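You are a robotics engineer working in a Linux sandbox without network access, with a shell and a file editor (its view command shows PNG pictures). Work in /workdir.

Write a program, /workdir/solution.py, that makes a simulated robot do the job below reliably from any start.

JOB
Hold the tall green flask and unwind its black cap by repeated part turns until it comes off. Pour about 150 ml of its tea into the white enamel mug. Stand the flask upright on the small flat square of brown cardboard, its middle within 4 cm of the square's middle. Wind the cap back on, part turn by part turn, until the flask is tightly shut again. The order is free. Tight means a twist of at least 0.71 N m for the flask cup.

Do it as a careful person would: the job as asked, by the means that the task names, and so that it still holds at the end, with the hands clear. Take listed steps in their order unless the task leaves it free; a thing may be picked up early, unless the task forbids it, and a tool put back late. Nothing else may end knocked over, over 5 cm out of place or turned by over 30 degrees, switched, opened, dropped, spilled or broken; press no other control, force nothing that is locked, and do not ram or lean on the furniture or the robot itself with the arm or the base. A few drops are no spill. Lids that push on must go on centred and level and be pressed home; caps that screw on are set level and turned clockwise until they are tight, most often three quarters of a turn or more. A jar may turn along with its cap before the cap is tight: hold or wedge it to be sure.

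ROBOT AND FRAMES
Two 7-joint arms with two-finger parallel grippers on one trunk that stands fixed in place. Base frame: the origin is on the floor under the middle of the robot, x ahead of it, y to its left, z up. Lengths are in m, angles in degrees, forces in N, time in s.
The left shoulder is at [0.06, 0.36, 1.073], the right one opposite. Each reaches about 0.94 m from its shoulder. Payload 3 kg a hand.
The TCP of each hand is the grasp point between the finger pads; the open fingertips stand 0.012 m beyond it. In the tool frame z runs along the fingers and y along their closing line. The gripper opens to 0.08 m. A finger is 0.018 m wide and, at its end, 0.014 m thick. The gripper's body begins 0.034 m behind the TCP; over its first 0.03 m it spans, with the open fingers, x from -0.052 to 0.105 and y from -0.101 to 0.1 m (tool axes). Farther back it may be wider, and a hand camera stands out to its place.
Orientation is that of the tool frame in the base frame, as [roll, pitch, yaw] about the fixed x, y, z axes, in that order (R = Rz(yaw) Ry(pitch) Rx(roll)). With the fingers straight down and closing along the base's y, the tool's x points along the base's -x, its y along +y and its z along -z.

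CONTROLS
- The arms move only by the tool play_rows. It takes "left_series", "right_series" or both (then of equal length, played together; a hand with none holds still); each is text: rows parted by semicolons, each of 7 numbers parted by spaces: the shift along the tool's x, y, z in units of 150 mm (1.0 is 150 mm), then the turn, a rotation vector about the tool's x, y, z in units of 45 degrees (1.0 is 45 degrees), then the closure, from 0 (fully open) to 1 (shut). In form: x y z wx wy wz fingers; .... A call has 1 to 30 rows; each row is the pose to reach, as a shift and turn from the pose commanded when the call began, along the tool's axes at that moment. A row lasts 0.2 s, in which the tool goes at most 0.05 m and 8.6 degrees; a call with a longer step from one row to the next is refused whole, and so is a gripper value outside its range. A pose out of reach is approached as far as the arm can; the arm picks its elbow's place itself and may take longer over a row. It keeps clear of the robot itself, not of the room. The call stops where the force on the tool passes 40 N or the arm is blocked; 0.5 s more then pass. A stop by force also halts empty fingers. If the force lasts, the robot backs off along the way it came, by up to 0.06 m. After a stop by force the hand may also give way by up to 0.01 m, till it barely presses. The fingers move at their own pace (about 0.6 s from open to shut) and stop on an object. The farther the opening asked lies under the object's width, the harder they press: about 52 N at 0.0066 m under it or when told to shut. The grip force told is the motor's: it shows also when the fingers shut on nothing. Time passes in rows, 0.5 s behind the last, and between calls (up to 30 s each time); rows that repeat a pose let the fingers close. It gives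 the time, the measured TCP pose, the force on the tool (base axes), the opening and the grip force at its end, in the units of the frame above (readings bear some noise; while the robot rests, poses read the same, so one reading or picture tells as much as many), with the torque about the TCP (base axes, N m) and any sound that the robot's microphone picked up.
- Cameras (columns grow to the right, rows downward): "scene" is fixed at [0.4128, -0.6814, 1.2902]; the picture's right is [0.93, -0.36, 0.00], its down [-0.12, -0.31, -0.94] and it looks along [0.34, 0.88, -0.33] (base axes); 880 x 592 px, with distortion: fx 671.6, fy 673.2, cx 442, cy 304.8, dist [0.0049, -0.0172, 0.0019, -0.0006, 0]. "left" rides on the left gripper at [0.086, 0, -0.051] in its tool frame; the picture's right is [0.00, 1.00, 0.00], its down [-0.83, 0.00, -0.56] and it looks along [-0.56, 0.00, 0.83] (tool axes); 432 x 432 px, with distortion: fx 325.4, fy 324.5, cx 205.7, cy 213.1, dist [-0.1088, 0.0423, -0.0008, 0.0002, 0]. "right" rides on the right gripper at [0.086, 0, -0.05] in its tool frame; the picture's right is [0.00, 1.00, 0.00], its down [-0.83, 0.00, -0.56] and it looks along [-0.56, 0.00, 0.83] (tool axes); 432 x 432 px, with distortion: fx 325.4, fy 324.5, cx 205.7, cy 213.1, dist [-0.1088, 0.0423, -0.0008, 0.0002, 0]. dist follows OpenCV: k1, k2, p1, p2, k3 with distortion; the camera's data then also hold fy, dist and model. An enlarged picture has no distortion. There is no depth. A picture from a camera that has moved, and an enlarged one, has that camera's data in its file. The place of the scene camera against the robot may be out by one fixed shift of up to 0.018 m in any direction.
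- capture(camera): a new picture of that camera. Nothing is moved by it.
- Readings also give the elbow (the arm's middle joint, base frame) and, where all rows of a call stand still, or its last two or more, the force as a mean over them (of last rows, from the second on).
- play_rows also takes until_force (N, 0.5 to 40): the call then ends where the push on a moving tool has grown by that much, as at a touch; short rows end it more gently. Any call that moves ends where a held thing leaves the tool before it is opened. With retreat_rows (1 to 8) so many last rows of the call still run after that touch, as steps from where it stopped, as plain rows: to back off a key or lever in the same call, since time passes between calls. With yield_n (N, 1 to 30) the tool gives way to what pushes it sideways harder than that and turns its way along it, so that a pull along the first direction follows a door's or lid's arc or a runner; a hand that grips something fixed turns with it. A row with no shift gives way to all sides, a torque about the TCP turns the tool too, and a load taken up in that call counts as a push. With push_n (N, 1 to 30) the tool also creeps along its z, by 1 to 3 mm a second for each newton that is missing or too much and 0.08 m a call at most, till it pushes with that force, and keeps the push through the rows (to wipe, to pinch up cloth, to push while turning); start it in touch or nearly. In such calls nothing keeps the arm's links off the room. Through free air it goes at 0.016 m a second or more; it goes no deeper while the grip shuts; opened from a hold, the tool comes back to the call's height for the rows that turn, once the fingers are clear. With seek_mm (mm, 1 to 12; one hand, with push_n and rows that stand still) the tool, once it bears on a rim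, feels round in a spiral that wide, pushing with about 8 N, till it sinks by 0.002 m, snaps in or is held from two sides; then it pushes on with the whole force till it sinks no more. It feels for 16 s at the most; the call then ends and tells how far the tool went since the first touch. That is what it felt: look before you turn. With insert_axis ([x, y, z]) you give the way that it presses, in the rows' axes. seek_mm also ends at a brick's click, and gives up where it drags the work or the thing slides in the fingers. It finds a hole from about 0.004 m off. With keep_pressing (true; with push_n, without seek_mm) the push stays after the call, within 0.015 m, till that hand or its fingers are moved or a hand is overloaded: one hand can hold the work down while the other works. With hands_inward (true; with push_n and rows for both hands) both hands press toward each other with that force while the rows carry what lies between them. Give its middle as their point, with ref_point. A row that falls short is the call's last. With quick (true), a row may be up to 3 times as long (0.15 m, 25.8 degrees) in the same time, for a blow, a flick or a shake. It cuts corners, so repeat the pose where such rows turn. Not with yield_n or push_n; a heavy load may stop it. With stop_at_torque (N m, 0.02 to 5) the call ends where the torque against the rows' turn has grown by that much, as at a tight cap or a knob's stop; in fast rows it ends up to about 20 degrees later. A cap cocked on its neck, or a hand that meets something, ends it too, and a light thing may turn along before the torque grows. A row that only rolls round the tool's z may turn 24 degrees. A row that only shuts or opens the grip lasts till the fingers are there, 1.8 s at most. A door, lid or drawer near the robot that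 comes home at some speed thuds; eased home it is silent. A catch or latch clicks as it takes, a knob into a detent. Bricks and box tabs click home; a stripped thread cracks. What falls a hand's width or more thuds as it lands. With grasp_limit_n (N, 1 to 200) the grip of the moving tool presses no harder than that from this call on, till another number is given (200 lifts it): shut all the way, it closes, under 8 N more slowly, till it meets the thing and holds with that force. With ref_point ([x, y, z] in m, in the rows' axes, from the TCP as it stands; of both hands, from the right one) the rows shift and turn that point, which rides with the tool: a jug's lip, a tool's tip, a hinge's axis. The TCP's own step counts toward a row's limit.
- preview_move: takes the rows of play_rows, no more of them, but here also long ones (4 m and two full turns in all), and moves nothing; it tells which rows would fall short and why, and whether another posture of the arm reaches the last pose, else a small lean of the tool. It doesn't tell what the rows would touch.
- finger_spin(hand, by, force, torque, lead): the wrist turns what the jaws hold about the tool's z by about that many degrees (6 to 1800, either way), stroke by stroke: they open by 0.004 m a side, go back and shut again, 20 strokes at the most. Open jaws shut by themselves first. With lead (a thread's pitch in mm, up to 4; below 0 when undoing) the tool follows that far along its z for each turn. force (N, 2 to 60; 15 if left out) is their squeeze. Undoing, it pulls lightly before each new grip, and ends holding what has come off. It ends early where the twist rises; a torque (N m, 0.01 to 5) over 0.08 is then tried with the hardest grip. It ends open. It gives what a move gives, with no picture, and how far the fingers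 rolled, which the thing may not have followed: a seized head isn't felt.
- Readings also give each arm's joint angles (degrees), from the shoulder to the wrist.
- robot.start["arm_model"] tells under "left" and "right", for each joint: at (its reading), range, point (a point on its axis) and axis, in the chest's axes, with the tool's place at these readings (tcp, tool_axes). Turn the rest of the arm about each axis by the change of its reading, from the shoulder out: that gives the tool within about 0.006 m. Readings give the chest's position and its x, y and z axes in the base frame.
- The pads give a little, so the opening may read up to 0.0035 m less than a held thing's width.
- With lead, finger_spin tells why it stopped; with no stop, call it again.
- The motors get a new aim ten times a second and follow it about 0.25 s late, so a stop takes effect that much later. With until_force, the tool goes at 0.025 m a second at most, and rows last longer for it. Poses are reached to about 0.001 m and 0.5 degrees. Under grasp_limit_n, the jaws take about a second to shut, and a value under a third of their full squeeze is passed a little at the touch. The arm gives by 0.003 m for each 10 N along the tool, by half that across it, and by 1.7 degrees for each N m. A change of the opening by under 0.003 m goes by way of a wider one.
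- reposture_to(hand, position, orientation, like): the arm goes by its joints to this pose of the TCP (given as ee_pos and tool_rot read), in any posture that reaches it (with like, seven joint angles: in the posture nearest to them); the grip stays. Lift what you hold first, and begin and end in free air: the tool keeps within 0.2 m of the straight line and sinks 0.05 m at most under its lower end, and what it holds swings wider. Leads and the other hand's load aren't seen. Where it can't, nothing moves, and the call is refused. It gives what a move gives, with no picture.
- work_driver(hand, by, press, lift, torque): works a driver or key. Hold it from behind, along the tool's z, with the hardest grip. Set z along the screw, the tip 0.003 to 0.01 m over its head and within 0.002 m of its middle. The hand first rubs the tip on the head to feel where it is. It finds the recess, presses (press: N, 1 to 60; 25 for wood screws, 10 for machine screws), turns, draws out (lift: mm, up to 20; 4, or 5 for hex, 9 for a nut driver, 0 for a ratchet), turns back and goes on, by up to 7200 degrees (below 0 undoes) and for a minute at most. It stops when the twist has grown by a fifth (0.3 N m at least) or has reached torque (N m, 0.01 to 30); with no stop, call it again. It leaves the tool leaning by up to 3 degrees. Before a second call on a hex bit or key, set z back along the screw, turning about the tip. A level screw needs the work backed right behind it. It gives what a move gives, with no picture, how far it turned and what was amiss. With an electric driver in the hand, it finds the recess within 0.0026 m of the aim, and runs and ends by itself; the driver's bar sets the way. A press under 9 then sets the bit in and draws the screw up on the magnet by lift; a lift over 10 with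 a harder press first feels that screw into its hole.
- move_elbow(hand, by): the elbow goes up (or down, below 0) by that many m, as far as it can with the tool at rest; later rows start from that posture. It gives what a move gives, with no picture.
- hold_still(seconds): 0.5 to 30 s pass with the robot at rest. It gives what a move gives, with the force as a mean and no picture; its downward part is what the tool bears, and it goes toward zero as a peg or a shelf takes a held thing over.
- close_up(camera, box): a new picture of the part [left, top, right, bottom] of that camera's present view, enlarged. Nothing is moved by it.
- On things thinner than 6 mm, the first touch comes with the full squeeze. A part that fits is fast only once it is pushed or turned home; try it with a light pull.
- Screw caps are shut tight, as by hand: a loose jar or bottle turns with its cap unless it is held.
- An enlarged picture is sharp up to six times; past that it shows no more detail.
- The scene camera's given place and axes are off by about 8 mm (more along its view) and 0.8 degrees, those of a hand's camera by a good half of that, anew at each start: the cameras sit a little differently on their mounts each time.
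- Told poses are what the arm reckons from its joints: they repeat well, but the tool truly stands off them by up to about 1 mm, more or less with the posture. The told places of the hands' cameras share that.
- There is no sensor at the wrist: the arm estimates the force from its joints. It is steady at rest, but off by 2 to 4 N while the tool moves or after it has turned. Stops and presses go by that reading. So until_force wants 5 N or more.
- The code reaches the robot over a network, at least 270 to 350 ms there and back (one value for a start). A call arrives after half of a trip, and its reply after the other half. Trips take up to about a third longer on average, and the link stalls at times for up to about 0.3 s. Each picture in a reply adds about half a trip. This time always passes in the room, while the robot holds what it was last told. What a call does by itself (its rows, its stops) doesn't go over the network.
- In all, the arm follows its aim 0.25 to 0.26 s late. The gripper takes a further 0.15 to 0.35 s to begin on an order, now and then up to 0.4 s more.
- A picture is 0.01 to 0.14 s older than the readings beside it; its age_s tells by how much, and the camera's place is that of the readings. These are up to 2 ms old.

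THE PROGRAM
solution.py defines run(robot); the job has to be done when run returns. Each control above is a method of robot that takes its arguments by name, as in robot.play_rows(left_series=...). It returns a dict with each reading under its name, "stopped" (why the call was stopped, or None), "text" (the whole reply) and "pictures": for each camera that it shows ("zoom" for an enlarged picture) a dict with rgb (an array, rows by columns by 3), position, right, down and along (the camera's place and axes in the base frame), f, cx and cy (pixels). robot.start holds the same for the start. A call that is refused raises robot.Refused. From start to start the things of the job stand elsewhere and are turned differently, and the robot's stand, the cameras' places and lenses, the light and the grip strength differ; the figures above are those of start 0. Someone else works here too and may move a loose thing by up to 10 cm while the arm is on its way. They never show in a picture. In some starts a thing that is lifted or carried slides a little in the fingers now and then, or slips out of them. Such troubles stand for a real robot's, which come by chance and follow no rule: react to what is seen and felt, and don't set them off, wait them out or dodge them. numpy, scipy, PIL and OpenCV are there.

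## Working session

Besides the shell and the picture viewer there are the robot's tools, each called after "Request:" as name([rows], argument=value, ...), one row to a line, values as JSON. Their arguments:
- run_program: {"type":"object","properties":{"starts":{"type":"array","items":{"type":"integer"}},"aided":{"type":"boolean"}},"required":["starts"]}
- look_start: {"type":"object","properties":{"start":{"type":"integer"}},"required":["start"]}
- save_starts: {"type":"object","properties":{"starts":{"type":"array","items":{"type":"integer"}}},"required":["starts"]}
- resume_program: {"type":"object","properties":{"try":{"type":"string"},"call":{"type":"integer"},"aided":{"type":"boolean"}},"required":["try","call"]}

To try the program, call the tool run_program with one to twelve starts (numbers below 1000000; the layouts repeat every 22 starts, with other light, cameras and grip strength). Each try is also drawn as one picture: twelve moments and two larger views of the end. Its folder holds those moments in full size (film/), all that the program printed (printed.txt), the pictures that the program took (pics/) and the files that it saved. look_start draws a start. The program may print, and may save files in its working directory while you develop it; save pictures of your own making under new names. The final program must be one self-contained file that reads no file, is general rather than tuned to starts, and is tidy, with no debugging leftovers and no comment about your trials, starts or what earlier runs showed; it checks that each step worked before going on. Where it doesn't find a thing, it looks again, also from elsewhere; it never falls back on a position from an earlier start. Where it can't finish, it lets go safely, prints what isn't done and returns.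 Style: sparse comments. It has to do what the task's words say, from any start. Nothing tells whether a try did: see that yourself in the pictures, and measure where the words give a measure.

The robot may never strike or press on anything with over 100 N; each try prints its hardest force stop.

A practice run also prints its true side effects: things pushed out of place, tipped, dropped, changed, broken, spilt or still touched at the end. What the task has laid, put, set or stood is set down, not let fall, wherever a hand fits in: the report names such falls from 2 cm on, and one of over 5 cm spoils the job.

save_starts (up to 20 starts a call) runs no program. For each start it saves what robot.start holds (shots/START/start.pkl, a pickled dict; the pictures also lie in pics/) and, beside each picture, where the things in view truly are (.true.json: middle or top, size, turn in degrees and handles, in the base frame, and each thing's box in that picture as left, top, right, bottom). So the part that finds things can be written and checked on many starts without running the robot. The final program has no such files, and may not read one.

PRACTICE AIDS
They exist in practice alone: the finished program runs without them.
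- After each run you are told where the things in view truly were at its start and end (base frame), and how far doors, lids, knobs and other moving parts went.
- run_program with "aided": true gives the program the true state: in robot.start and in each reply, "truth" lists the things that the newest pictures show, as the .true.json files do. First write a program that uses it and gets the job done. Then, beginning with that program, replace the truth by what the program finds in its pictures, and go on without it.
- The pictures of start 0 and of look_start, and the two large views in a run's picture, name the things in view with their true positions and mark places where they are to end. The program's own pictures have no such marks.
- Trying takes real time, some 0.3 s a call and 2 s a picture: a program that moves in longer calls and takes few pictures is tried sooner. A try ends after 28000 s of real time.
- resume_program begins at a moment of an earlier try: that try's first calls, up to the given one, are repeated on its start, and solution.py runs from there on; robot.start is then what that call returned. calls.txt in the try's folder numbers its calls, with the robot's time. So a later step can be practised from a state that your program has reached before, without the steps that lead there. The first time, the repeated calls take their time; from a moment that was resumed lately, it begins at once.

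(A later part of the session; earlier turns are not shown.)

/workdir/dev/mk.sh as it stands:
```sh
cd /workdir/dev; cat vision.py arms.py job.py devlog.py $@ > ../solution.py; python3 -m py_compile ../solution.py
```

```bash
cd /workdir && cat dev/vision.py
```

```text
"""Uncap the flask, pour a measure of tea, cap it again and stand it on the cardboard.

The right hand holds the flask from the side. The left hand works the cap from above,
and its camera watches the level in the mug.
"""
from collections import Counter
from itertools import product

import cv2
import numpy as np
from scipy import ndimage
from scipy.optimize import least_squares
from scipy.spatial.transform import Rotation

BENCH_Z = 0.800
BODY_RADIUS = 0.038
SHOULDER_HEIGHT, NECK_RADIUS, FLASK_HEIGHT = 0.193, 0.0275, 0.253
CAP_RADIUS, CAP_HEIGHT, CAP_TOP = 0.037, 0.066, 0.265
CAP_PROFILE = np.array([(-0.033, 0.0365), (-0.027, 0.0365), (0.027, 0.034), (0.031, 0.0325), (0.033, 0.029)])
RIM_RADIUS, RIM_TUBE, RIM_HEIGHT = 0.043, 0.0014, 0.079
MUG_BORE, MUG_DEPTH = 0.0395, 0.0755
CARD_SIZE, CARD_THICKNESS = (0.100, 0.075), 0.004

CELL = 0.002
UP = np.array([0.0, 0.0, 1.0])


def norm(v):
    return np.linalg.norm(v, axis=-1)


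def unit(v):
    return v / norm(v)[..., None]


def level(degrees):
    """The horizontal unit vector of a bearing."""
    a = np.radians(degrees)
    return np.stack([np.cos(a), np.sin(a), 0 * a], axis=-1)


def bearing(v):
    return np.degrees(np.arctan2(v[1], v[0]))


def apart(a, b):
    return norm(np.asarray(a)[..., :2] - np.asarray(b)[..., :2])


def turn(axis, degrees):
    return Rotation.from_rotvec(np.asarray(axis, float) * degrees, degrees=True).as_matrix()


def frame_about(axis):
    """Axes with x along this one and y level."""
    across = level(bearing(axis) + 90)
    return np.c_[axis, across, np.cross(axis, across)]


# ---------------------------------------------------------------- pictures

class View:
    """A picture and its camera, corrected by `mount` (shift, then turn, in camera axes)."""

    def __init__(self, picture, mount=np.zeros(6)):
        axes = np.array([picture["right"], picture["down"], picture["along"]], float)
        self.eye = np.array(picture["position"], float) + mount[:3] @ axes
        self.axes = turn(mount[3:], 1).T @ axes
        self.focal = np.array([picture["f"], picture.get("fy") or picture["f"]])
        self.centre = np.array([picture["cx"], picture["cy"]])
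        self.dist = np.zeros(5) if picture.get("dist") is None else picture["dist"]
        self.size = np.array(picture["rgb"].shape[1::-1])
        self.rgb = cv2.GaussianBlur(picture["rgb"].astype(np.float32), (0, 0), 0.7)
        self.log = np.log(self.rgb + 8)
        self.light, self.bright = self.log.mean(axis=2), self.log.max(axis=2)
        self.navy = 0.5 * self.log[..., 2] - 1.5 * self.log[..., 0]
        self.green = self.log[..., 1] - np.maximum(self.log[..., 0], self.log[..., 2])

    def project(self, points):
        local = (np.asarray(points) - self.eye) @ self.axes.T
        depth = np.maximum(local[..., 2], 1e-3)
        x, y = (np.clip(local[..., i] / depth, -1.5, 1.5) for i in (0, 1))
        k1, k2, p1, p2, k3 = self.dist
        r2 = x * x + y * y
        gain = 1 + r2 * (k1 + r2 * (k2 + r2 * k3))
        bent = np.stack([x * gain + 2 * p1 * x * y + p2 * (r2 + 2 * x * x),
                         y * gain + 2 * p2 * x * y + p1 * (r2 + 2 * y * y)], axis=-1)
        return bent * self.focal + self.centre

    def shows(self, pixels):
        return ((pixels >= 1) & (pixels <= self.size - 2)).all(axis=-1)


def sample(image, pixels):
    if image.ndim == 3:
        return np.stack([sample(image[..., c], pixels) for c in range(3)], axis=-1)
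    where = np.moveaxis(pixels[..., ::-1], -1, 0)
    return ndimage.map_coordinates(image, where, order=1, mode="nearest")


def grid(middle, half, z, cell=CELL):
    steps = np.arange(-round(half / cell), round(half / cell) + 1) * cell
    x, y = np.meshgrid(middle[0] + steps, middle[1] + steps, indexing="ij")
    return np.stack([x, y, np.full_like(x, z)], axis=-1)


def peak(points, score):
    at = np.unravel_index(score.argmax(), score.shape)
    return points[at].copy(), score[at]


def mean_under(image, mask):
    kernel = (mask / mask.sum()).astype(np.float32)
    return cv2.filter2D(image.astype(np.float32), -1, kernel, borderType=cv2.BORDER_CONSTANT)


def fit_outline(view, image, outline, start, spread, reaches, least_drop):
    """Fit outline(values) -> (points, outward directions) to where the image falls off.

    Returns the values and the share of the visible outline that lies on such an edge.
    """
    values = start = np.array(start, float)
    spread = np.broadcast_to(spread, start.shape).astype(float)
    for reach in reaches:
        points, outward = outline(values)
        pixels = view.project(points)
        normals = unit(view.project(points + 1e-4 * outward) - pixels + 1e-12)
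        steps = np.arange(-reach - 2, reach + 2.1, 0.25)
        profile = sample(image, pixels[:, None] + steps[:, None] * normals[:, None])
        drop = profile[:, :-16] - profile[:, 16:]
        best = (drop + profile[:, 4:-12] - profile[:, 12:-4]).argmax(axis=1)
        edges = pixels + steps[8 + best, None] * normals
        visible = view.shows(pixels)
        good = visible & view.shows(edges) & (drop[np.arange(len(best)), best] > least_drop)
        if good.sum() < 8:
            return values, 0.0

        def misses(v):
            return ((view.project(outline(v)[0]) - edges) * normals).sum(axis=1)[good]

        values = least_squares(lambda v: np.r_[misses(v), (v - start) / spread], values,
                               loss="cauchy", f_scale=max(0.8, reach / 5), x_scale=spread,
                               max_nfev=25).x
    return values, (np.abs(misses(values)) < 2).sum() / max(visible.sum(), len(visible) / 2)


def calibrate_mount(picture, tcp, axes):
    """How a hand camera sits on its mount, from the outline of the open finger pads."""
    view = View(picture)
    points, outward = [], []
    for s in (-1, 1):
        corners = np.array([[8.75, 41.5 * s, 9.9], [8.75, 49.8 * s, 9.9], [8.75, 49.8 * s, -4.55],
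                            [-10.4, 49.65 * s, -4.55], [-10.4, 41 * s, -4.55]]) / 1000
        for a, b, n in zip(corners, corners[1:], ([0, 0, 1], [0, s, 0.8], [-0.8, s, 0], [-1, 0, 0])):
            points += list(np.linspace(a, b, 10)[2:-2])
            outward += [n] * 6
    local = (np.array(points) @ axes.T + tcp - view.eye) @ view.axes.T
    outward = unit(np.array(outward, float)) @ axes.T

    def outline(mount):
        return view.eye + (local - mount[:3]) @ turn(mount[3:], 1) @ view.axes, outward

    steps = np.arange(-0.012, 0.0121, 0.001)
    shifts = np.stack(np.meshgrid(steps, steps, 1.5 * steps), axis=-1).reshape(-1, 3)
    shifted = view.eye + (local[::2] - shifts[:, None]) @ view.axes
    outside, inside = (sample(view.light, view.project(shifted + d * outward[::2]))
                       for d in (0.001, -0.001))
    shift, _ = peak(shifts, np.clip(outside - inside, -0.4, 0.4).mean(axis=1))
    return fit_outline(view, -view.light, outline, np.r_[shift, 0, 0, 0],
                       [0.02, 0.02, 0.02, 0.25, 0.25, 1.0], (4, 2), 0.15)


def silhouette(view, foot, axis, heights, radii):
    """Both side lines of a round thing as the camera sees them: points, outward directions."""
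    toward = view.eye - foot
    toward = toward - (toward @ axis)[..., None] * axis
    distance = norm(toward)[..., None, None]
    toward = unit(toward)[..., None, :]
    heights, radii = (np.tile(v, 2)[:, None] for v in np.broadcast_arrays(heights, radii))
    side = np.repeat([1, -1], len(heights) // 2)[:, None]
    cos = np.minimum(radii / distance, 0.99)
    outward = cos * toward + side * np.sqrt(1 - cos ** 2) * np.cross(axis, toward)
    return foot[..., None, :] + heights * axis + radii * outward, outward


def ring(view, middle, axis, radius, ways):
    """Points of a circle in these directions from its middle, and outward directions as seen."""
    points = middle + radius * ways
    across = unit(np.cross(np.cross(axis, ways), points - view.eye))
    return points, across * np.sign((across * ways).sum(axis=1, keepdims=True))


def joined(*outlines):
    return [np.vstack(part) for part in zip(*outlines)]


def contrast(view, image, points, outward):
    outside, inside = (sample(image, view.project(points + d * outward)) for d in (0.0015, -0.0015))
    return np.clip(inside - outside, -0.4, 0.4).mean()


def spot_flask(views, middle, half, cell):
    """The foot of the upright flask to about a cell, or None."""
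    feet = grid(middle, half, BENCH_Z, cell)
    heights = np.linspace(0.03, 0.18, 6)
    total = 0
    for view in views:
        green = np.clip((view.green - 0.1) / 0.15, 0, 1)
        points, outward = silhouette(view, feet, UP, heights, BODY_RADIUS)
        inside, outside = (view.project(points + d * outward) for d in (-0.012, 0.012))
        cap = view.project(feet + (CAP_TOP + 0.03) * UP)
        score = view.shows(inside) * (1.3 * sample(green, inside) - 0.3 - sample(green, outside))
        total = total + score.mean(axis=-1) - 0.5 * view.shows(cap) * sample(green, cap)
    foot, score = peak(feet, ndimage.gaussian_filter(total, 0.005 / cell))
    return foot if score > 0.45 else None


def fit_flask(view, foot):
    """The foot and the axis of the standing flask from its two side lines, or None."""
    def place(v):
        axis = unit(np.r_[v[2:], 1])
        return np.r_[v[:2] - 0.13 * axis[:2], foot[2]], axis

    def outline(v):
        return silhouette(view, *place(v), np.linspace(0.04, 0.18, 24), BODY_RADIUS)

    reach = round(0.014 * view.focal[0] / norm(foot + 0.12 * UP - view.eye))
    values, share = fit_outline(view, view.green, outline, [*foot[:2], 0, 0], 0.03, (reach, 8, 3), 0.08)
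    DEBUG['flask'] = np.degrees(values[2:]).round(1), share
    if norm(values[2:]) < 0.04 or share < 0.9:
        values, share = fit_outline(view, view.green, outline, [*values[:2], 0, 0],
                                    [0.03, 0.03, 1e-5, 1e-5], (5, 3), 0.08)
    return place(values) if share > 0.6 else None


def fit_held_flask(view, tcp, axes, capped):
    """The middle of the held flask's shoulder in the tool frame, or None."""
    axis = axes[:, 0]
    ways = level(np.arange(-45, 46, 3) if capped else np.r_[-100:-55:3, 58:101:3]) @ -axes[:, ::-1].T

    def outline(v):
        middle = tcp + axes @ v
        body = silhouette(view, middle, axis, np.linspace(-0.018, -0.009, 4), BODY_RADIUS)
        if capped:
            points, outward = ring(view, middle + 0.0075 * axis, axis, CAP_RADIUS, ways)
            return joined(body, (points, -outward))
        return joined(body, ring(view, middle, axis, BODY_RADIUS - 0.0005, ways),
                      silhouette(view, middle, axis, np.linspace(0.02, 0.04, 8), NECK_RADIUS))

    image = np.minimum(cv2.GaussianBlur(view.green, (0, 0), 1.2), 0.3)
    start = max(((x, y, z) for x in np.arange(0.012, 0.054, 0.002) for y in (-0.0015, 0, 0.0015)
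                 for z in np.arange(-0.002, 0.018, 0.002)), key=lambda v: contrast(view, image, *outline(v)))
    middle, share = fit_outline(view, image, outline, start, 0.01, (12, 8, 5), 0.04)
    DEBUG['held'] = (middle * 1000).round(1), round(float(share), 2), round(float(contrast(view, image, *outline(middle))), 2)
    return middle if share > 0.4 else None


def spot_mug(views, middle, half):
    """The middle of the mug's rim, a thin dark ring with white inside, or None."""
    margin = 26
    points = grid(middle, half + margin * CELL, BENCH_Z + RIM_HEIGHT)
    inner = np.s_[margin:-margin, margin:-margin]

    def around(image, radius):
        shifts = [np.c_[np.eye(2), -radius / CELL * way[1::-1]] for way in level(np.arange(0, 360, 15))]
        return np.array([cv2.warpAffine(np.float32(image), s, image.shape)[inner] for s in shifts])

    found = []
    for view in views:
        pixels = view.project(points)
        navy, log = sample(view.navy, pixels), sample(view.log, pixels)
        white = view.shows(pixels) & (np.ptp(log, axis=-1) < 0.55)
        blue = mean_under(log[..., 2] - log[..., 0] > 0.35, norm(grid((0, 0), 0.05, 0)) < 0.05)
        beside = np.maximum(around(navy, RIM_RADIUS - 0.004), around(navy, RIM_RADIUS + 0.004))
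        ridge = np.clip((around(navy, RIM_RADIUS) - beside) / 0.06, 0, 1)
        score = (ridge * around(white, RIM_RADIUS - 0.01)).mean(axis=0)
        found.append(peak(points[inner], score * np.clip(1.7 - 6 * blue[inner], 0, 1)))
    rim, score = max(found, key=lambda f: f[1])
    DEBUG['mug'] = [round(float(f[1]), 2) for f in found]
    return rim if score > 0.5 else None


def fit_rim(view, rim, height_spread=1e-4):
    """The middle of the mug's rim, refined, or None. Its height follows only from its size."""
    ways = level(np.arange(0, 360, 6.0))

    def outline(middle):
        points, outward = ring(view, middle, UP, RIM_RADIUS, ways)
        return joined((points + RIM_TUBE * outward, outward), (points - RIM_TUBE * outward, -outward))

    reach = max(3, round(0.003 * view.focal[0] / norm(rim - view.eye)))
    middle, share = fit_outline(view, view.navy, outline, rim, [0.01, 0.01, height_spread], (reach, 3), 0.15)
    DEBUG['rim'] = share
    return middle if share > 0.3 else None


def tea_volume(view, rim):
    """Millilitres in the mug, from where the tea meets its far wall; None if that is hidden."""
    depths = np.arange(0.008, MUG_DEPTH + 0.009, 0.0005)
    ways = level(bearing(rim - view.eye) + np.arange(-75, 76, 3))
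    wall = rim + MUG_BORE * ways - depths[:, None, None] * UP
    sight = view.eye - wall
    through = apart(wall + sight * depths[:, None, None] / sight[..., 2:], rim) < MUG_BORE - 0.001
    log = sample(view.log, view.project(wall))
    clear = through & (log[..., 1] - log[..., 0] < 0.12)
    dark, red = log[..., 0] - 2 * log[..., 2], log[..., 0] - log[..., 2]
    if clear[:20].sum() < 100:
        return None
    tea = clear & (red - np.median(red[:20][clear[:20]]) > 0.2)
    above, below, deeper = np.s_[:-14], np.s_[4:-10], np.s_[14:]
    seen = clear[above] & clear[deeper]
    step = np.clip(dark[below] - dark[above], 0, 0.8) * tea[deeper] * seen
    score = ndimage.uniform_filter1d(step.sum(axis=1) / np.maximum(seen.sum(axis=1), 12), 3)
    depth, best = peak(depths[2:-12], score)
    DEBUG['tea'] = (round(float(depth), 4), round(float(best), 2), int(seen[score.argmax()].sum()), np.dstack([dark, red, clear]), log)
    if best < 0.1:
        return 0.0 if tea[-30:].sum() < 0.5 * clear[-30:].sum() else None
    return 1e6 * np.pi * MUG_BORE ** 2 * max(MUG_DEPTH - depth, 0.001)


def bench_maps(views, points):
    """How much each point of the bench top looks like bare wood, and like cardboard."""
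    wood = card = np.zeros(points.shape[:2])
    for view in views:
        pixels = view.project(points)
        log = cv2.GaussianBlur(sample(view.log, pixels), (0, 0), 1.0)
        red, yellow = log[..., 0] - log[..., 1], log[..., 1] - log[..., 2]
        warm = view.shows(pixels) & (red > 0.12) & (yellow > 0.15) & (yellow < 0.7)
        orange = warm & (yellow - red > -0.02)
        if orange.sum() < 500:
            continue
        tint = yellow - red - np.median((yellow - red)[orange])
        full = warm * np.clip(2.5 - abs(red - np.median(red[orange]) - 0.01) / 0.03, 0, 1)
        wood = np.maximum(wood, full * np.clip(3 - abs(tint) / 0.02, 0, 1))
        card = np.maximum(card, full * np.clip(3 - abs(tint + 0.105) / 0.02, 0, 1))
    return wood, card


def spot_card(views, middle, half, least=0.5):
    """The middle of the cardboard, or None. Parts that are hidden count neither way."""
    points = grid(middle, half, BENCH_Z + CARD_THICKNESS)
    wood, card = bench_maps(views, points)
    offsets = grid((0, 0), 0.08, 0)
    found = []
    for angle in range(0, 180, 10):
        beyond = (abs(offsets @ turn(UP, angle))[..., :2] - np.array(CARD_SIZE) / 2).max(axis=-1)
        border = (beyond > 0.004) & (beyond < 0.014)
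        found.append(peak(points, mean_under(card - wood, beyond < 0) - mean_under(card, border)))
    middle, score = max(found, key=lambda f: f[1])
    DEBUG['card'] = score
    return middle if score > least else None


def bare_places(views, middle):
    """Places on the bench with a hand's width of bare wood around them."""
    points = grid(middle, 0.3, BENCH_Z)
    bare = mean_under(bench_maps(views, points)[0], norm(grid((0, 0), 0.05, 0)) < 0.05)
    return points[::10, ::10][bare[::10, ::10] > 0.95]


def spot_cap(view, places, least):
    """The one of these places that holds a dark lump of the cap's size, or None."""
    dark = np.clip((np.median(view.bright) - view.bright - 0.5) / 0.3, 0, 1)
    pixels = view.project(places)
    scale = view.focal[0] / np.maximum((places - view.eye) @ view.axes[2], 0.05)
    circle = scale[:, None, None] * level(np.arange(0, 360, 20))[:, :2]
    core, inside, outside = (sample(dark, pixels[:, None] + r * circle).mean(axis=1) for r in (0.012, 0.036, 0.056))
    place, score = peak(places, view.shows(pixels) * (core + inside) / 2 - outside)
    DEBUG['cap'] = score
    return place if score > least else None


def draw_cap(view, middle, axis):
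    """How much the cap would darken each pixel; its hollow is darkest."""
    circle = level(np.arange(0, 360, 10))[:, :2] @ frame_about(axis)[:, 1:].T
    hollow = [(CAP_PROFILE[:1] - [0, 0.007], 255)] * int((middle - view.eye) @ axis > CAP_HEIGHT / 2)
    image = np.zeros(view.bright.shape, np.uint8)
    for profile, shade in [(CAP_PROFILE, 150)] + hollow:
        pixels = view.project(np.vstack([middle + height * axis + radius * circle for height, radius in profile]))
        cv2.fillConvexPoly(image, cv2.convexHull(np.int32(pixels * 16)), shade, shift=4)
    return image


def match_cap(view, middle, axis):
    """How well the cap fits the picture near this place, and the level shift that fits it best."""
    dark = np.clip(np.percentile(view.bright, 70) - view.bright, 0.45, 2.2)
    drawn = draw_cap(view, middle, axis)
    room = round(0.012 * view.focal[0] / norm(middle - view.eye))
    left, top, width, height = cv2.boundingRect(drawn)

    def around(image, margin):
        padded = np.pad(np.float32(image), margin, mode="edge")
        return padded[top:top + height + 2 * margin, left:left + width + 2 * margin]

    scores = cv2.matchTemplate(around(dark, 3 * room), around(drawn, room), cv2.TM_CCOEFF_NORMED)
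    _, score, _, at = cv2.minMaxLoc(scores)
    slopes = (view.project(middle + 0.001 * np.eye(3)[:2]) - view.project(middle)) / 0.001
    return score * drawn.any(), np.r_[(np.array(at) - 2 * room) @ np.linalg.pinv(slopes), 0]


def fit_cap(views, poses):
    """The best of these poses (middle, axis toward the closed end), shifted as the last view asks; or None."""
    matches = [[match_cap(view, *pose) for view in views] for pose in poses]
    scores = [np.mean([score for score, _ in match]) for match in matches]
    best = np.argmax(scores)
    middle, axis = poses[best]
    DEBUG['capfit'] = middle + matches[best][-1][1], axis, np.sort(scores)[::-1][[0, 1, len(scores) // 4]]
    return (middle + matches[best][-1][1], axis) if scores[best] > 0.68 else None


DEBUG = {}
```

```bash
cd /workdir && sh dev/mk.sh && tail -5 solution.py && cat dev/sm.sh dev/br.sh dev/cp.sh dev/pr.sh dev/ld.py dev/t14.py
```

```text
def run(robot):
    import warnings; warnings.filterwarnings('ignore')
    try: _run(Logged(robot))
    except Exception: print(_tb.format_exc())
    print(' ' * 3000)
# one line per run
for d in $(ls -d /workdir/runs/$1_* | sort -t t -k3 -n); do f=$d/printed.txt; echo "$(basename $d): $(grep -o 'about [0-9]*' $f | tr '\n' ' ') tw $(grep '## tw' $f | tail -1 | cut -c7-) x$(grep -c '## tw' $f) seated $(grep '## seated' $f | cut -c11- | tr '\n' ' ') $(grep -E 'SETBACK|REFUS|Error|heard|left the tool|Not done' $f | sed 's/^ *//' | cut -c1-70 | uniq -c | sed 's/^ *//' | tr '\n' '|')"; done
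# brief log
for r in "$@"; do echo "== $r"; grep -E '^##|SETB|STOPP|TEXT|REFUS|Error|^[A-Z]' /workdir/runs/$r/printed.txt | grep -v -E 'TEXT stopped in|as was asked|## refresh|## flask [01]|tea [0-9.]* 0.0 ' | sed -E 's/np.float64\(([0-9.-]{1,4})[0-9]*\)/\1/g; s/array//g; s/  +/ /g; s/^## //' | cut -c1-${W:-110} | tr '\n' '|' | sed 's/|STEP/\nSTEP/g'; echo; done
# cap recovery log
for r in "$@"; do echo "== $r"; sed -n '/DROP ROW/,$p' /workdir/runs/$r/printed.txt | grep -E '^## (DROP|cap|grasp|SETB|seated|STEP)|TRUE flask cup|Error|^Not' | awk '/TRUE/{t=$0;next} {if(t&&/STEP (fetch|seat|lay)/)print t; t=""; print}' | sed -E 's/^## STEP ([a-z_]*).*/>\1/; s/ +/ /g; s/^## //; s/TRUE flask cup/T/; s/(\.[0-9]{3})[0-9]/\1/g' | cut -c1-${W:-120} | awk '!s[$0]++' | head -${N:-30} | tr '\n' '|'; echo; done
# pr.sh RUN [from] [to] [width]
python3 - "$@" <<'P'
import sys,re
a=sys.argv[1:]+[None]*3;lo=int(a[1] or 0);hi=int(a[2] or 9999);w=int(a[3] or 200);n=0
for l in open('/workdir/runs/%s/printed.txt'%a[0]):
    m=re.match(r'(\d+) ',l)
    if m: n=int(m[1])
    if not l.strip() or 'File' in l or '~~' in l or ' capture ' in l or 'close_u' in l: continue
    if 'TRUE' in l and not re.search('flask|mug|cardb',l): continue
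    if 'TEXT stopped in' in l: continue
    l=l.replace('      ',' ').replace('play_ro ','').replace('vacuum ','').replace('; the commanded pose now lies on the row\'s line, as far along as the tool got','').replace('; the commanded pose is now the measured one','')
    if lo<=n<=hi: print(l.rstrip()[:w])
P
import pickle,json,numpy as np
from scipy.spatial.transform import Rotation
np.set_printoptions(precision=2,suppress=True,linewidth=200)
def load(s):
    st=pickle.load(open(f'/workdir/shots/{s}/start.pkl','rb'));t={}
    for c in ['scene','left','right']:
        for th in json.load(open(f'/workdir/shots/{s}/pics/000_{c}.true.json'))['things']: t[th['name']]=th
    return st,t
def tool(st,h): return np.array(st[h+'_ee_pos']),Rotation.from_euler('xyz',st[h+'_tool_rot'],degrees=True).as_matrix()
from PIL import Image
def pic(path):
    path='/workdir/runs/'+path.replace('/','/pics/')
    d=json.load(open(path+'.json'));d['rgb']=np.array(Image.open(path+'.png').convert('RGB'));return d
import re,glob,os
def shots(run,cam):
    "captures of a hand camera in a run: (name, picture, tcp, axes, inhand truth)"
    names=sorted(os.path.basename(p)[:-4] for p in glob.glob(f'/workdir/runs/{run}/pics/*_{cam}.png'))[1:]
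    out=[];pose=None;tr=None
    for l in open(f'/workdir/runs/{run}/printed.txt'):
        m=re.search(r' %s t[\d.]+ (\[.*?\]) (\[.*?\])'%cam[0].upper(),l)
        if m: pose=np.array(eval(m[1])),Rotation.from_euler('xyz',eval(m[2]),degrees=True).as_matrix()
        if ('TRUE vacuum' if cam=='right' else 'TRUE flask cup') in l: tr=l.strip()[10:]
        if re.match(r"\d+ capture {'camera': '%s'"%cam,l):
            n=names[len(out)];out.append((n,pic(f'{run}/{n}'),*(pose or (None,None)),tr))
    return out
from ld import *
import sys,time
exec(open('vision.py').read()+open('arms.py').read())
np.set_printoptions(precision=3,suppress=True,linewidth=200)
def half(p):
    p=dict(p); p['rgb']=cv2.resize(p['rgb'],None,fx=.5,fy=.5,interpolation=cv2.INTER_AREA)
    for k in ('f','fy'): 
        if p.get(k): p[k]/=2
    for k in ('cx','cy'): p[k]=(p[k]+.5)/2-.5
    return p
def poses(m):
    return [(np.r_[m[:2],0.833],a) for a in (UP,-UP)]+[(np.r_[m[:2],0.837],a) for a in level(np.arange(0,360,10))]
tiles=[]
def tile(v):
    im=v.rgb.astype(np.uint8).copy(); m,a=DEBUG['capfit'][:2]; m=m+match_cap(v,m,a)[1]
    im[cv2.Canny(draw_cap(v,m,a),50,100)>0]=(0,255,0); tiles.append(cv2.resize(im,(380,380)))
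for s,mid in ((3,[0.839,0.022]),(4,[0.686,0.07]),(6,[0.839,0.088]),(8,[0.685,0.133]),(10,[.68,.02]),(12,[.65,-.04]),(1,[.95,-.15])):
    st,t=load(s); m,_=calibrate_mount(st['pictures']['left'],*tool(st,'left'))
    zs=sorted(os.path.basename(p)[:-4] for p in glob.glob(f'../runs/020_start{s}/pics/*_zoom.png'))
    ls=sorted(os.path.basename(p)[:-4] for p in glob.glob(f'../runs/020_start{s}/pics/*_left.png'))
    wide=View(pic(f'020_start{s}/{ls[1]}'),m)
    mid=spot_cap(wide,grid(mid,.3,.835,.005).reshape(-1,3),0.5); print(mid,DEBUG['cap'])
    views=[View(half(pic(f'020_start{s}/{n}')),m) for n in zs[:2]]
    for vs in ([wide],views[:1],views[1:],views):
        if not vs: continue
        t0=time.time(); r=fit_cap(vs,poses(mid)); print(s,len(vs),*DEBUG['capfit'],round(time.time()-t0,1))
    for v in views: tile(v)
    if s in (4,8):
        v=View(pic(f'020_start{s}/{ls[2]}'),m); t0=time.time(); fit_cap([v],poses(r[0])); print('hover',*DEBUG['capfit'],time.time()-t0); tile(v)
    if s==3:
        views=[View(half(pic(f'020_start{s}/{n}')),m) for n in zs[2:4]]
        fit_cap(views,poses(np.array([0.729,0.422,0.835]))); print('decoy',*DEBUG['capfit'])
Image.fromarray(np.vstack([np.hstack(tiles[:5]),np.hstack(tiles[5:])])).save('../pics/a.png')
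```

Request:
run_program(starts=[19,13,7,4,11,20,22,23,24,25], aided=true)

```text
start 19: the program ran to its end; ended at 223 s after 144 calls; force stops 0; side effects: none; picture: runs/022_start19/film.png
truly, at the start (base frame, m): vacuum flask middle [0.608, -0.135, 0.926], turned -72.0 degrees; enamel mug middle [0.763, -0.135, 0.841], turned 0.0 degrees; cardboard scrap middle [0.695, 0.013, 0.802], turned -166.0 degrees; flask cup middle [0.608, -0.135, 1.032], turned -72.0 degrees
truly, at the end (base frame, m): vacuum flask middle [0.689, 0.01, 0.93], turned -65.0 degrees; enamel mug middle [0.763, -0.135, 0.841], turned 0.0 degrees; cardboard scrap middle [0.696, 0.016, 0.802], turned -166.0 degrees; flask cup middle [0.689, 0.01, 1.036], turned -22.0 degrees; grey tongue panel middle [0.649, -0.24, 0.801], its own corners [[0.72, -0.266, 0.801], [0.72, -0.214, 0.801], [0.591, -0.206, 0.801], [0.591, -0.274, 0.801]], 100% lying open; lot card middle [0.81, -0.2, 0.8], turned -90.0 degrees; grey tongue panel middle [0.65, -0.335, 0.801], its own corners [[0.722, -0.354, 0.801], [0.717, -0.302, 0.801], [0.588, -0.308, 0.801], [0.595, -0.375, 0.801]], 100% lying open; open plastic bag middle [0.727, 0.167, 0.824]; kitchen scale tare button middle [0.624, 0.325, 0.819], slid to -0.0 (shut 0.0, open 0.002); grey tongue panel middle [0.65, -0.43, 0.801], its own corners [[0.724, -0.441, 0.801], [0.713, -0.39, 0.801], [0.585, -0.41, 0.801], [0.599, -0.475, 0.801]], 100% lying open; rubber stamp middle [0.93, -0.245, 0.839], turned -90.0 degrees; middle top drawer middle [0.734, 0.04, 0.664], slid to 0.0 (shut 0.0, open 0.33); kitchen scale middle [0.71, 0.38, 0.809], turned -90.0 degrees; ink pad middle [0.91, -0.36, 0.808], turned 0.0 degrees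; right top drawer middle [0.735, -0.38, 0.664], slid to 0.0 (shut 0.0, open 0.33)
truly, parts that move: right top drawer slides from 0 (shut) to 330 (open) mm: 0 at the start, 0 to 0 on the way, 0 at the end; middle top drawer slides from 0 (shut) to 330 (open) mm: 0 at the start, 0 to 0 on the way, 0 at the end; kitchen scale tare button slides from 0 (shut) to 2 (open) mm: -0 at the start, -0 to -0 on the way, -0 at the end

start 13: the program ran to its end; ended at 212 s after 134 calls; force stops 0; side effects: none; picture: runs/022_start13/film.png
truly, at the start (base frame, m): vacuum flask middle [0.812, 0.014, 0.926], turned 161.0 degrees; enamel mug middle [0.813, -0.135, 0.841], turned 0.0 degrees; cardboard scrap middle [0.652, -0.106, 0.802], turned -2.0 degrees; flask cup middle [0.812, 0.014, 1.032], turned 161.0 degrees; grey tongue panel middle [0.699, -0.24, 0.801], its own corners [[0.77, -0.266, 0.801], [0.77, -0.214, 0.801], [0.641, -0.206, 0.801], [0.641, -0.274, 0.801]], 100% lying open; grey tongue panel middle [0.7, -0.335, 0.801], its own corners [[0.772, -0.354, 0.801], [0.767, -0.302, 0.801], [0.638, -0.308, 0.801], [0.645, -0.375, 0.801]], 100% lying open; grey tongue panel middle [0.7, -0.43, 0.801], its own corners [[0.774, -0.441, 0.801], [0.763, -0.39, 0.801], [0.635, -0.41, 0.801], [0.649, -0.475, 0.801]], 100% lying open
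truly, at the end (base frame, m): vacuum flask middle [0.647, -0.107, 0.93], turned 160.0 degrees; enamel mug middle [0.813, -0.135, 0.841], turned 0.0 degrees; cardboard scrap middle [0.651, -0.104, 0.802], turned -2.0 degrees; flask cup middle [0.647, -0.107, 1.036], turned -152.0 degrees; grey tongue panel middle [0.699, -0.24, 0.801], its own corners [[0.77, -0.266, 0.801], [0.77, -0.214, 0.801], [0.641, -0.206, 0.801], [0.641, -0.274, 0.801]], 100% lying open; grey tongue panel middle [0.7, -0.335, 0.801], its own corners [[0.772, -0.354, 0.801], [0.767, -0.302, 0.801], [0.638, -0.308, 0.801], [0.645, -0.375, 0.801]], 100% lying open; grey tongue panel middle [0.7, -0.43, 0.801], its own corners [[0.774, -0.441, 0.801], [0.763, -0.39, 0.801], [0.635, -0.41, 0.801], [0.649, -0.475, 0.801]], 100% lying open; lot card middle [0.86, -0.2, 0.8], turned -90.0 degrees; kitchen scale tare button middle [0.674, 0.325, 0.819], slid to -0.0 (shut 0.0, open 0.002); open plastic bag middle [0.777, 0.167, 0.824]; right top drawer middle [0.785, -0.38, 0.664], slid to 0.0 (shut 0.0, open 0.33); rubber stamp middle [0.98, -0.245, 0.839], turned -90.0 degrees
truly, parts that move: middle top drawer slides from 0 (shut) to 330 (open) mm: 0 at the start, 0 to 0 on the way, 0 at the end; right top drawer slides from 0 (shut) to 330 (open) mm: 0 at the start, 0 to 0 on the way, 0 at the end; kitchen scale tare button slides from 0 (shut) to 2 (open) mm: -0 at the start, -0 to -0 on the way, -0 at the end

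start 7: the program ran to its end; ended at 228 s after 142 calls; force stops 0; side effects: none; picture: runs/022_start7/film.png
truly, at the start (base frame, m): vacuum flask middle [0.735, -0.023, 0.926], turned 74.0 degrees; enamel mug middle [0.763, -0.135, 0.841], turned 0.0 degrees; cardboard scrap middle [0.612, -0.034, 0.802], turned 88.0 degrees; flask cup middle [0.735, -0.023, 1.032], turned 73.0 degrees
truly, at the end (base frame, m): vacuum flask middle [0.609, -0.032, 0.93], turned 79.0 degrees; enamel mug middle [0.763, -0.135, 0.841], turned 0.0 degrees; cardboard scrap middle [0.615, -0.033, 0.802], turned 89.0 degrees; flask cup middle [0.609, -0.032, 1.036], turned 123.0 degrees; grey tongue panel middle [0.649, -0.24, 0.801], its own corners [[0.72, -0.266, 0.801], [0.72, -0.214, 0.801], [0.591, -0.206, 0.801], [0.591, -0.274, 0.801]], 100% lying open; grey tongue panel middle [0.65, -0.335, 0.801], its own corners [[0.722, -0.354, 0.801], [0.717, -0.302, 0.801], [0.588, -0.308, 0.801], [0.595, -0.375, 0.801]], 100% lying open; lot card middle [0.81, -0.2, 0.8], turned -90.0 degrees; grey tongue panel middle [0.65, -0.43, 0.801], its own corners [[0.724, -0.441, 0.801], [0.713, -0.39, 0.801], [0.585, -0.41, 0.801], [0.599, -0.475, 0.801]], 100% lying open; kitchen scale tare button middle [0.624, 0.325, 0.819], slid to -0.0 (shut 0.0, open 0.002); open plastic bag middle [0.727, 0.167, 0.824]; right top drawer middle [0.735, -0.38, 0.664], slid to 0.0 (shut 0.0, open 0.33); middle top drawer middle [0.734, 0.04, 0.664], slid to 0.0 (shut 0.0, open 0.33)
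truly, parts that move: middle top drawer slides from 0 (shut) to 330 (open) mm: 0 at the start, 0 to 0 on the way, 0 at the end; kitchen scale tare button slides from 0 (shut) to 2 (open) mm: -0 at the start, -0 to -0 on the way, -0 at the end; right top drawer slides from 0 (shut) to 330 (open) mm: 0 at the start, 0 to 0 on the way, 0 at the end

start 4: the program ran to its end; ended at 454 s after 231 calls; force stops 0; side effects: none; picture: runs/022_start4/film.png
truly, at the start (base frame, m): vacuum flask middle [0.775, -0.006, 0.926], turned -35.0 degrees; enamel mug middle [0.763, -0.135, 0.841], turned 0.0 degrees; cardboard scrap middle [0.596, -0.115, 0.802], turned 151.0 degrees; flask cup middle [0.775, -0.006, 1.032], turned -36.0 degrees; open plastic bag middle [0.727, 0.167, 0.824]
truly, at the end (base frame, m): vacuum flask middle [0.595, -0.119, 0.93], turned 0.0 degrees; enamel mug middle [0.763, -0.135, 0.841], turned 0.0 degrees; cardboard scrap middle [0.602, -0.113, 0.802], turned 152.0 degrees; grey tongue panel middle [0.649, -0.24, 0.801], its own corners [[0.72, -0.266, 0.801], [0.72, -0.214, 0.801], [0.591, -0.206, 0.801], [0.591, -0.274, 0.801]], 100% lying open; grey tongue panel middle [0.65, -0.335, 0.801], its own corners [[0.722, -0.354, 0.801], [0.717, -0.302, 0.801], [0.588, -0.308, 0.801], [0.595, -0.375, 0.801]], 100% lying open; grey tongue panel middle [0.65, -0.43, 0.801], its own corners [[0.724, -0.441, 0.801], [0.713, -0.39, 0.801], [0.585, -0.41, 0.801], [0.599, -0.475, 0.801]], 100% lying open; lot card middle [0.81, -0.2, 0.8], turned -90.0 degrees; flask cup middle [0.598, 0.057, 0.837], turned -92.0 degrees; kitchen scale tare button middle [0.624, 0.325, 0.819], slid to -0.0 (shut 0.0, open 0.002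); right top drawer middle [0.735, -0.38, 0.664], slid to 0.0 (shut 0.0, open 0.33); open plastic bag middle [0.728, 0.169, 0.823]; rubber stamp middle [0.93, -0.245, 0.839], turned -90.0 degrees; ink pad middle [0.91, -0.36, 0.808], turned 0.0 degrees
truly, parts that move: middle top drawer slides from 0 (shut) to 330 (open) mm: 0 at the start, 0 to 0 on the way, 0 at the end; right top drawer slides from 0 (shut) to 330 (open) mm: 0 at the start, 0 to 0 on the way, 0 at the end; kitchen scale tare button slides from 0 (shut) to 2 (open) mm: -0 at the start, -0 to -0 on the way, -0 at the end

start 11: the program ran to its end; ended at 235 s after 144 calls; force stops 0; side effects: none; picture: runs/022_start11/film.png
truly, at the start (base frame, m): vacuum flask middle [0.557, -0.5, 0.926], turned 99.0 degrees; enamel mug middle [0.48, -0.599, 0.841], turned -45.0 degrees; cardboard scrap middle [0.448, -0.393, 0.802], turned 156.0 degrees; flask cup middle [0.557, -0.5, 1.032], turned 99.0 degrees
truly, at the end (base frame, m): vacuum flask middle [0.447, -0.395, 0.93], turned 134.0 degrees; enamel mug middle [0.48, -0.599, 0.841], turned -45.0 degrees; cardboard scrap middle [0.45, -0.395, 0.802], turned 155.0 degrees; flask cup middle [0.447, -0.395, 1.036], turned -179.0 degrees; grey tongue panel middle [0.325, -0.593, 0.801], its own corners [[0.357, -0.662, 0.801], [0.393, -0.625, 0.801], [0.307, -0.528, 0.801], [0.26, -0.576, 0.801]], 100% lying open; grey tongue panel middle [0.258, -0.661, 0.801], its own corners [[0.296, -0.725, 0.801], [0.329, -0.685, 0.801], [0.233, -0.598, 0.801], [0.191, -0.65, 0.801]], 100% lying open; lot card middle [0.467, -0.679, 0.8], turned -135.0 degrees; grey tongue panel middle [0.191, -0.728, 0.801], its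 own corners [[0.236, -0.788, 0.801], [0.264, -0.745, 0.801], [0.16, -0.668, 0.801], [0.123, -0.724, 0.801]], 100% lying open; open plastic bag middle [0.667, -0.36, 0.824]; middle top drawer middle [0.583, -0.455, 0.664], slid to 0.0 (shut 0.0, open 0.33); ink pad middle [0.424, -0.863, 0.808], turned -45.0 degrees; right top drawer middle [0.287, -0.753, 0.664], slid to 0.0 (shut 0.0, open 0.33)
truly, parts that move: middle top drawer slides from 0 (shut) to 330 (open) mm: 0 at the start, 0 to 0 on the way, 0 at the end; kitchen scale tare button slides from 0 (shut) to 2 (open) mm: -0 at the start, -0 to -0 on the way, -0 at the end; right top drawer slides from 0 (shut) to 330 (open) mm: 0 at the start, 0 to 0 on the way, 0 at the end

start 20: the program ran to its end; ended at 270 s after 177 calls; force stops 0; side effects: none; picture: runs/022_start20/film.png
truly, at the start (base frame, m): vacuum flask middle [0.574, -0.466, 0.926], turned -151.0 degrees; enamel mug middle [0.515, -0.564, 0.841], turned -45.0 degrees; cardboard scrap middle [0.45, -0.411, 0.802], turned 144.0 degrees; flask cup middle [0.574, -0.466, 1.032], turned -151.0 degrees; grey tongue panel middle [0.36, -0.558, 0.801], its own corners [[0.392, -0.626, 0.801], [0.429, -0.59, 0.801], [0.343, -0.493, 0.801], [0.295, -0.54, 0.801]], 100% lying open
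truly, at the end (base frame, m): vacuum flask middle [0.449, -0.414, 0.93], turned -127.0 degrees; enamel mug middle [0.515, -0.564, 0.841], turned -45.0 degrees; cardboard scrap middle [0.451, -0.413, 0.802], turned 144.0 degrees; flask cup middle [0.449, -0.414, 1.036], turned -83.0 degrees; grey tongue panel middle [0.36, -0.558, 0.801], its own corners [[0.392, -0.626, 0.801], [0.429, -0.59, 0.801], [0.343, -0.493, 0.801], [0.295, -0.54, 0.801]], 100% lying open; grey tongue panel middle [0.293, -0.625, 0.801], its own corners [[0.332, -0.69, 0.801], [0.364, -0.649, 0.801], [0.269, -0.562, 0.801], [0.227, -0.614, 0.801]], 100% lying open; lot card middle [0.502, -0.643, 0.8], turned -135.0 degrees; grey tongue panel middle [0.226, -0.693, 0.801], its own corners [[0.271, -0.753, 0.801], [0.299, -0.709, 0.801], [0.195, -0.633, 0.801], [0.159, -0.689, 0.801]], 100% lying open; rubber stamp middle [0.555, -0.76, 0.839], turned -135.0 degrees; ink pad middle [0.46, -0.827, 0.808], turned -45.0 degrees; right top drawer middle [0.322, -0.718, 0.664], slid to 0.0 (shut 0.0, open 0.33); middle top drawer middle [0.618, -0.42, 0.664], slid to 0.0 (shut 0.0, open 0.33); open plastic bag middle [0.703, -0.325, 0.824]
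truly, parts that move: middle top drawer slides from 0 (shut) to 330 (open) mm: 0 at the start, 0 to 0 on the way, 0 at the end; kitchen scale tare button slides from 0 (shut) to 2 (open) mm: -0 at the start, -0 to -0 on the way, -0 at the end; right top drawer slides from 0 (shut) to 330 (open) mm: 0 at the start, 0 to 0 on the way, 0 at the end

start 22: the program ran to its end; ended at 260 s after 170 calls; force stops 0; side effects: none; picture: runs/022_start22/film.png
truly, at the start (base frame, m): vacuum flask middle [0.843, 0.012, 0.926], turned -85.0 degrees; enamel mug middle [0.863, -0.085, 0.841], turned 0.0 degrees; cardboard scrap middle [0.708, -0.076, 0.802], turned -62.0 degrees; flask cup middle [0.843, 0.012, 1.032], turned -85.0 degrees
truly, at the end (base frame, m): vacuum flask middle [0.709, -0.073, 0.93], turned -80.0 degrees; enamel mug middle [0.863, -0.085, 0.841], turned 0.0 degrees; cardboard scrap middle [0.708, -0.076, 0.802], turned -62.0 degrees; flask cup middle [0.709, -0.073, 1.036], turned -35.0 degrees; grey tongue panel middle [0.749, -0.19, 0.801], its own corners [[0.82, -0.216, 0.801], [0.82, -0.164, 0.801], [0.691, -0.156, 0.801], [0.691, -0.224, 0.801]], 100% lying open; grey tongue panel middle [0.75, -0.285, 0.801], its own corners [[0.822, -0.304, 0.801], [0.817, -0.252, 0.801], [0.688, -0.258, 0.801], [0.695, -0.325, 0.801]], 100% lying open; lot card middle [0.91, -0.15, 0.8], turned -90.0 degrees; right top drawer middle [0.835, -0.33, 0.664], slid to 0.0 (shut 0.0, open 0.33); open plastic bag middle [0.827, 0.217, 0.824]; kitchen scale tare button middle [0.724, 0.375, 0.819], slid to -0.0 (shut 0.0, open 0.002); ink pad middle [1.01, -0.31, 0.808], turned 0.0 degrees
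truly, parts that move: middle top drawer slides from 0 (shut) to 330 (open) mm: 0 at the start, 0 to 0 on the way, 0 at the end; right top drawer slides from 0 (shut) to 330 (open) mm: 0 at the start, 0 to 0 on the way, 0 at the end; kitchen scale tare button slides from 0 (shut) to 2 (open) mm: -0 at the start, -0 to -0 on the way, -0 at the end

start 23: the program ran to its end; ended at 208 s after 142 calls; force stops 0; side effects: none; picture: runs/022_start23/film.png
truly, at the start (base frame, m): vacuum flask middle [0.633, -0.114, 0.926], turned 175.0 degrees; enamel mug middle [0.813, -0.135, 0.841], turned 0.0 degrees; cardboard scrap middle [0.858, -0.018, 0.802], turned 8.0 degrees; flask cup middle [0.633, -0.114, 1.032], turned 175.0 degrees; open plastic bag middle [0.777, 0.167, 0.824]; kitchen scale tare button middle [0.674, 0.325, 0.819], slid to -0.0 (shut 0.0, open 0.002)
truly, at the end (base frame, m): vacuum flask middle [0.861, -0.017, 0.93], turned 171.0 degrees; enamel mug middle [0.813, -0.135, 0.841], turned 0.0 degrees; cardboard scrap middle [0.859, -0.018, 0.802], turned 7.0 degrees; flask cup middle [0.861, -0.017, 1.036], turned -144.0 degrees; lot card middle [0.86, -0.2, 0.8], turned -90.0 degrees; grey tongue panel middle [0.699, -0.24, 0.801], its own corners [[0.77, -0.266, 0.801], [0.77, -0.214, 0.801], [0.641, -0.206, 0.801], [0.641, -0.274, 0.801]], 100% lying open; grey tongue panel middle [0.7, -0.335, 0.801], its own corners [[0.772, -0.354, 0.801], [0.767, -0.302, 0.801], [0.638, -0.308, 0.801], [0.645, -0.375, 0.801]], 100% lying open; rubber stamp middle [0.98, -0.245, 0.839], turned -90.0 degrees; open plastic bag middle [0.777, 0.167, 0.824]; grey tongue panel middle [0.7, -0.43, 0.801], its own corners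 [[0.774, -0.441, 0.801], [0.763, -0.39, 0.801], [0.635, -0.41, 0.801], [0.649, -0.475, 0.801]], 100% lying open; ink pad middle [0.96, -0.36, 0.808], turned 0.0 degrees; kitchen scale middle [0.76, 0.38, 0.809], turned -90.0 degrees; clipboard middle [1.07, -0.04, 0.809], turned 0.0 degrees; lid middle [1.12, -0.4, 1.01], turned 0.0 degrees
truly, parts that move: kitchen scale tare button slides from 0 (shut) to 2 (open) mm: -0 at the start, -0 to -0 on the way, -0 at the end; right top drawer slides from 0 (shut) to 330 (open) mm: 0 at the start, 0 to 0 on the way, 0 at the end; middle top drawer slides from 0 (shut) to 330 (open) mm: 0 at the start, 0 to 0 on the way, 0 at the end

start 24: the program ran to its end; ended at 207 s after 130 calls; force stops 0; side effects: none; picture: runs/022_start24/film.png
truly, at the start (base frame, m): vacuum flask middle [0.837, -0.026, 0.926], turned -177.0 degrees; enamel mug middle [0.813, -0.135, 0.841], turned 0.0 degrees; cardboard scrap middle [0.665, -0.103, 0.802], turned 130.0 degrees; flask cup middle [0.837, -0.026, 1.032], turned -177.0 degrees
truly, at the end (base frame, m): vacuum flask middle [0.665, -0.107, 0.93], turned -174.0 degrees; enamel mug middle [0.813, -0.135, 0.841], turned 0.0 degrees; cardboard scrap middle [0.672, -0.107, 0.802], turned 130.0 degrees; flask cup middle [0.665, -0.107, 1.036], turned -129.0 degrees; grey tongue panel middle [0.699, -0.24, 0.801], its own corners [[0.77, -0.266, 0.801], [0.77, -0.214, 0.801], [0.641, -0.206, 0.801], [0.641, -0.274, 0.801]], 100% lying open; grey tongue panel middle [0.7, -0.335, 0.801], its own corners [[0.772, -0.354, 0.801], [0.767, -0.302, 0.801], [0.638, -0.308, 0.801], [0.645, -0.375, 0.801]], 100% lying open; grey tongue panel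 middle [0.7, -0.43, 0.801], its own corners [[0.774, -0.441, 0.801], [0.763, -0.39, 0.801], [0.635, -0.41, 0.801], [0.649, -0.475, 0.801]], 100% lying open; lot card middle [0.86, -0.2, 0.8], turned -90.0 degrees; kitchen scale tare button middle [0.674, 0.325, 0.819], slid to -0.0 (shut 0.0, open 0.002); open plastic bag middle [0.777, 0.167, 0.824]; right top drawer middle [0.785, -0.38, 0.664], slid to 0.0 (shut 0.0, open 0.33); rubber stamp middle [0.98, -0.245, 0.839], turned -90.0 degrees; ink pad middle [0.96, -0.36, 0.808], turned 0.0 degrees
truly, parts that move: middle top drawer slides from 0 (shut) to 330 (open) mm: 0 at the start, 0 to 0 on the way, 0 at the end; right top drawer slides from 0 (shut) to 330 (open) mm: 0 at the start, 0 to 0 on the way, 0 at the end; kitchen scale tare button slides from 0 (shut) to 2 (open) mm: -0 at the start, -0 to -0 on the way, -0 at the end

start 25: the program ran to its end; ended at 237 s after 153 calls; force stops 0; side effects: none; picture: runs/022_start25/film.png
truly, at the start (base frame, m): vacuum flask middle [0.854, 0.015, 0.926], turned -96.0 degrees; enamel mug middle [0.863, -0.135, 0.841], turned 0.0 degrees; cardboard scrap middle [0.695, -0.079, 0.802], turned 151.0 degrees; flask cup middle [0.854, 0.015, 1.032], turned -96.0 degrees; kitchen scale tare button middle [0.724, 0.325, 0.819], slid to -0.0 (shut 0.0, open 0.002)
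truly, at the end (base frame, m): vacuum flask middle [0.685, -0.075, 0.93], turned -96.0 degrees; enamel mug middle [0.863, -0.135, 0.841], turned 0.0 degrees; cardboard scrap middle [0.698, -0.078, 0.802], turned 151.0 degrees; flask cup middle [0.685, -0.075, 1.036], turned -46.0 degrees; grey tongue panel middle [0.749, -0.24, 0.801], its own corners [[0.82, -0.266, 0.801], [0.82, -0.214, 0.801], [0.691, -0.206, 0.801], [0.691, -0.274, 0.801]], 100% lying open; grey tongue panel middle [0.75, -0.335, 0.801], its own corners [[0.822, -0.354, 0.801], [0.817, -0.302, 0.801], [0.688, -0.308, 0.801], [0.695, -0.375, 0.801]], 100% lying open; grey tongue panel middle [0.75, -0.43, 0.801], its own corners [[0.824, -0.441, 0.801], [0.813, -0.39, 0.801], [0.685, -0.41, 0.801], [0.699, -0.475, 0.801]], 100% lying open; lot card middle [0.91, -0.2, 0.8], turned -90.0 degrees; kitchen scale tare button middle [0.724, 0.325, 0.819], slid to -0.0 (shut 0.0, open 0.002); open plastic bag middle [0.827, 0.167, 0.824]; right top drawer middle [0.835, -0.38, 0.664], slid to 0.0 (shut 0.0, open 0.33)
truly, parts that move: kitchen scale tare button slides from 0 (shut) to 2 (open) mm: -0 at the start, -0 to -0 on the way, -0 at the end; middle top drawer slides from 0 (shut) to 330 (open) mm: 0 at the start, 0 to 0 on the way, 0 at the end; right top drawer slides from 0 (shut) to 330 (open) mm: 0 at the start, 0 to 0 on the way, 0 at the end
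```

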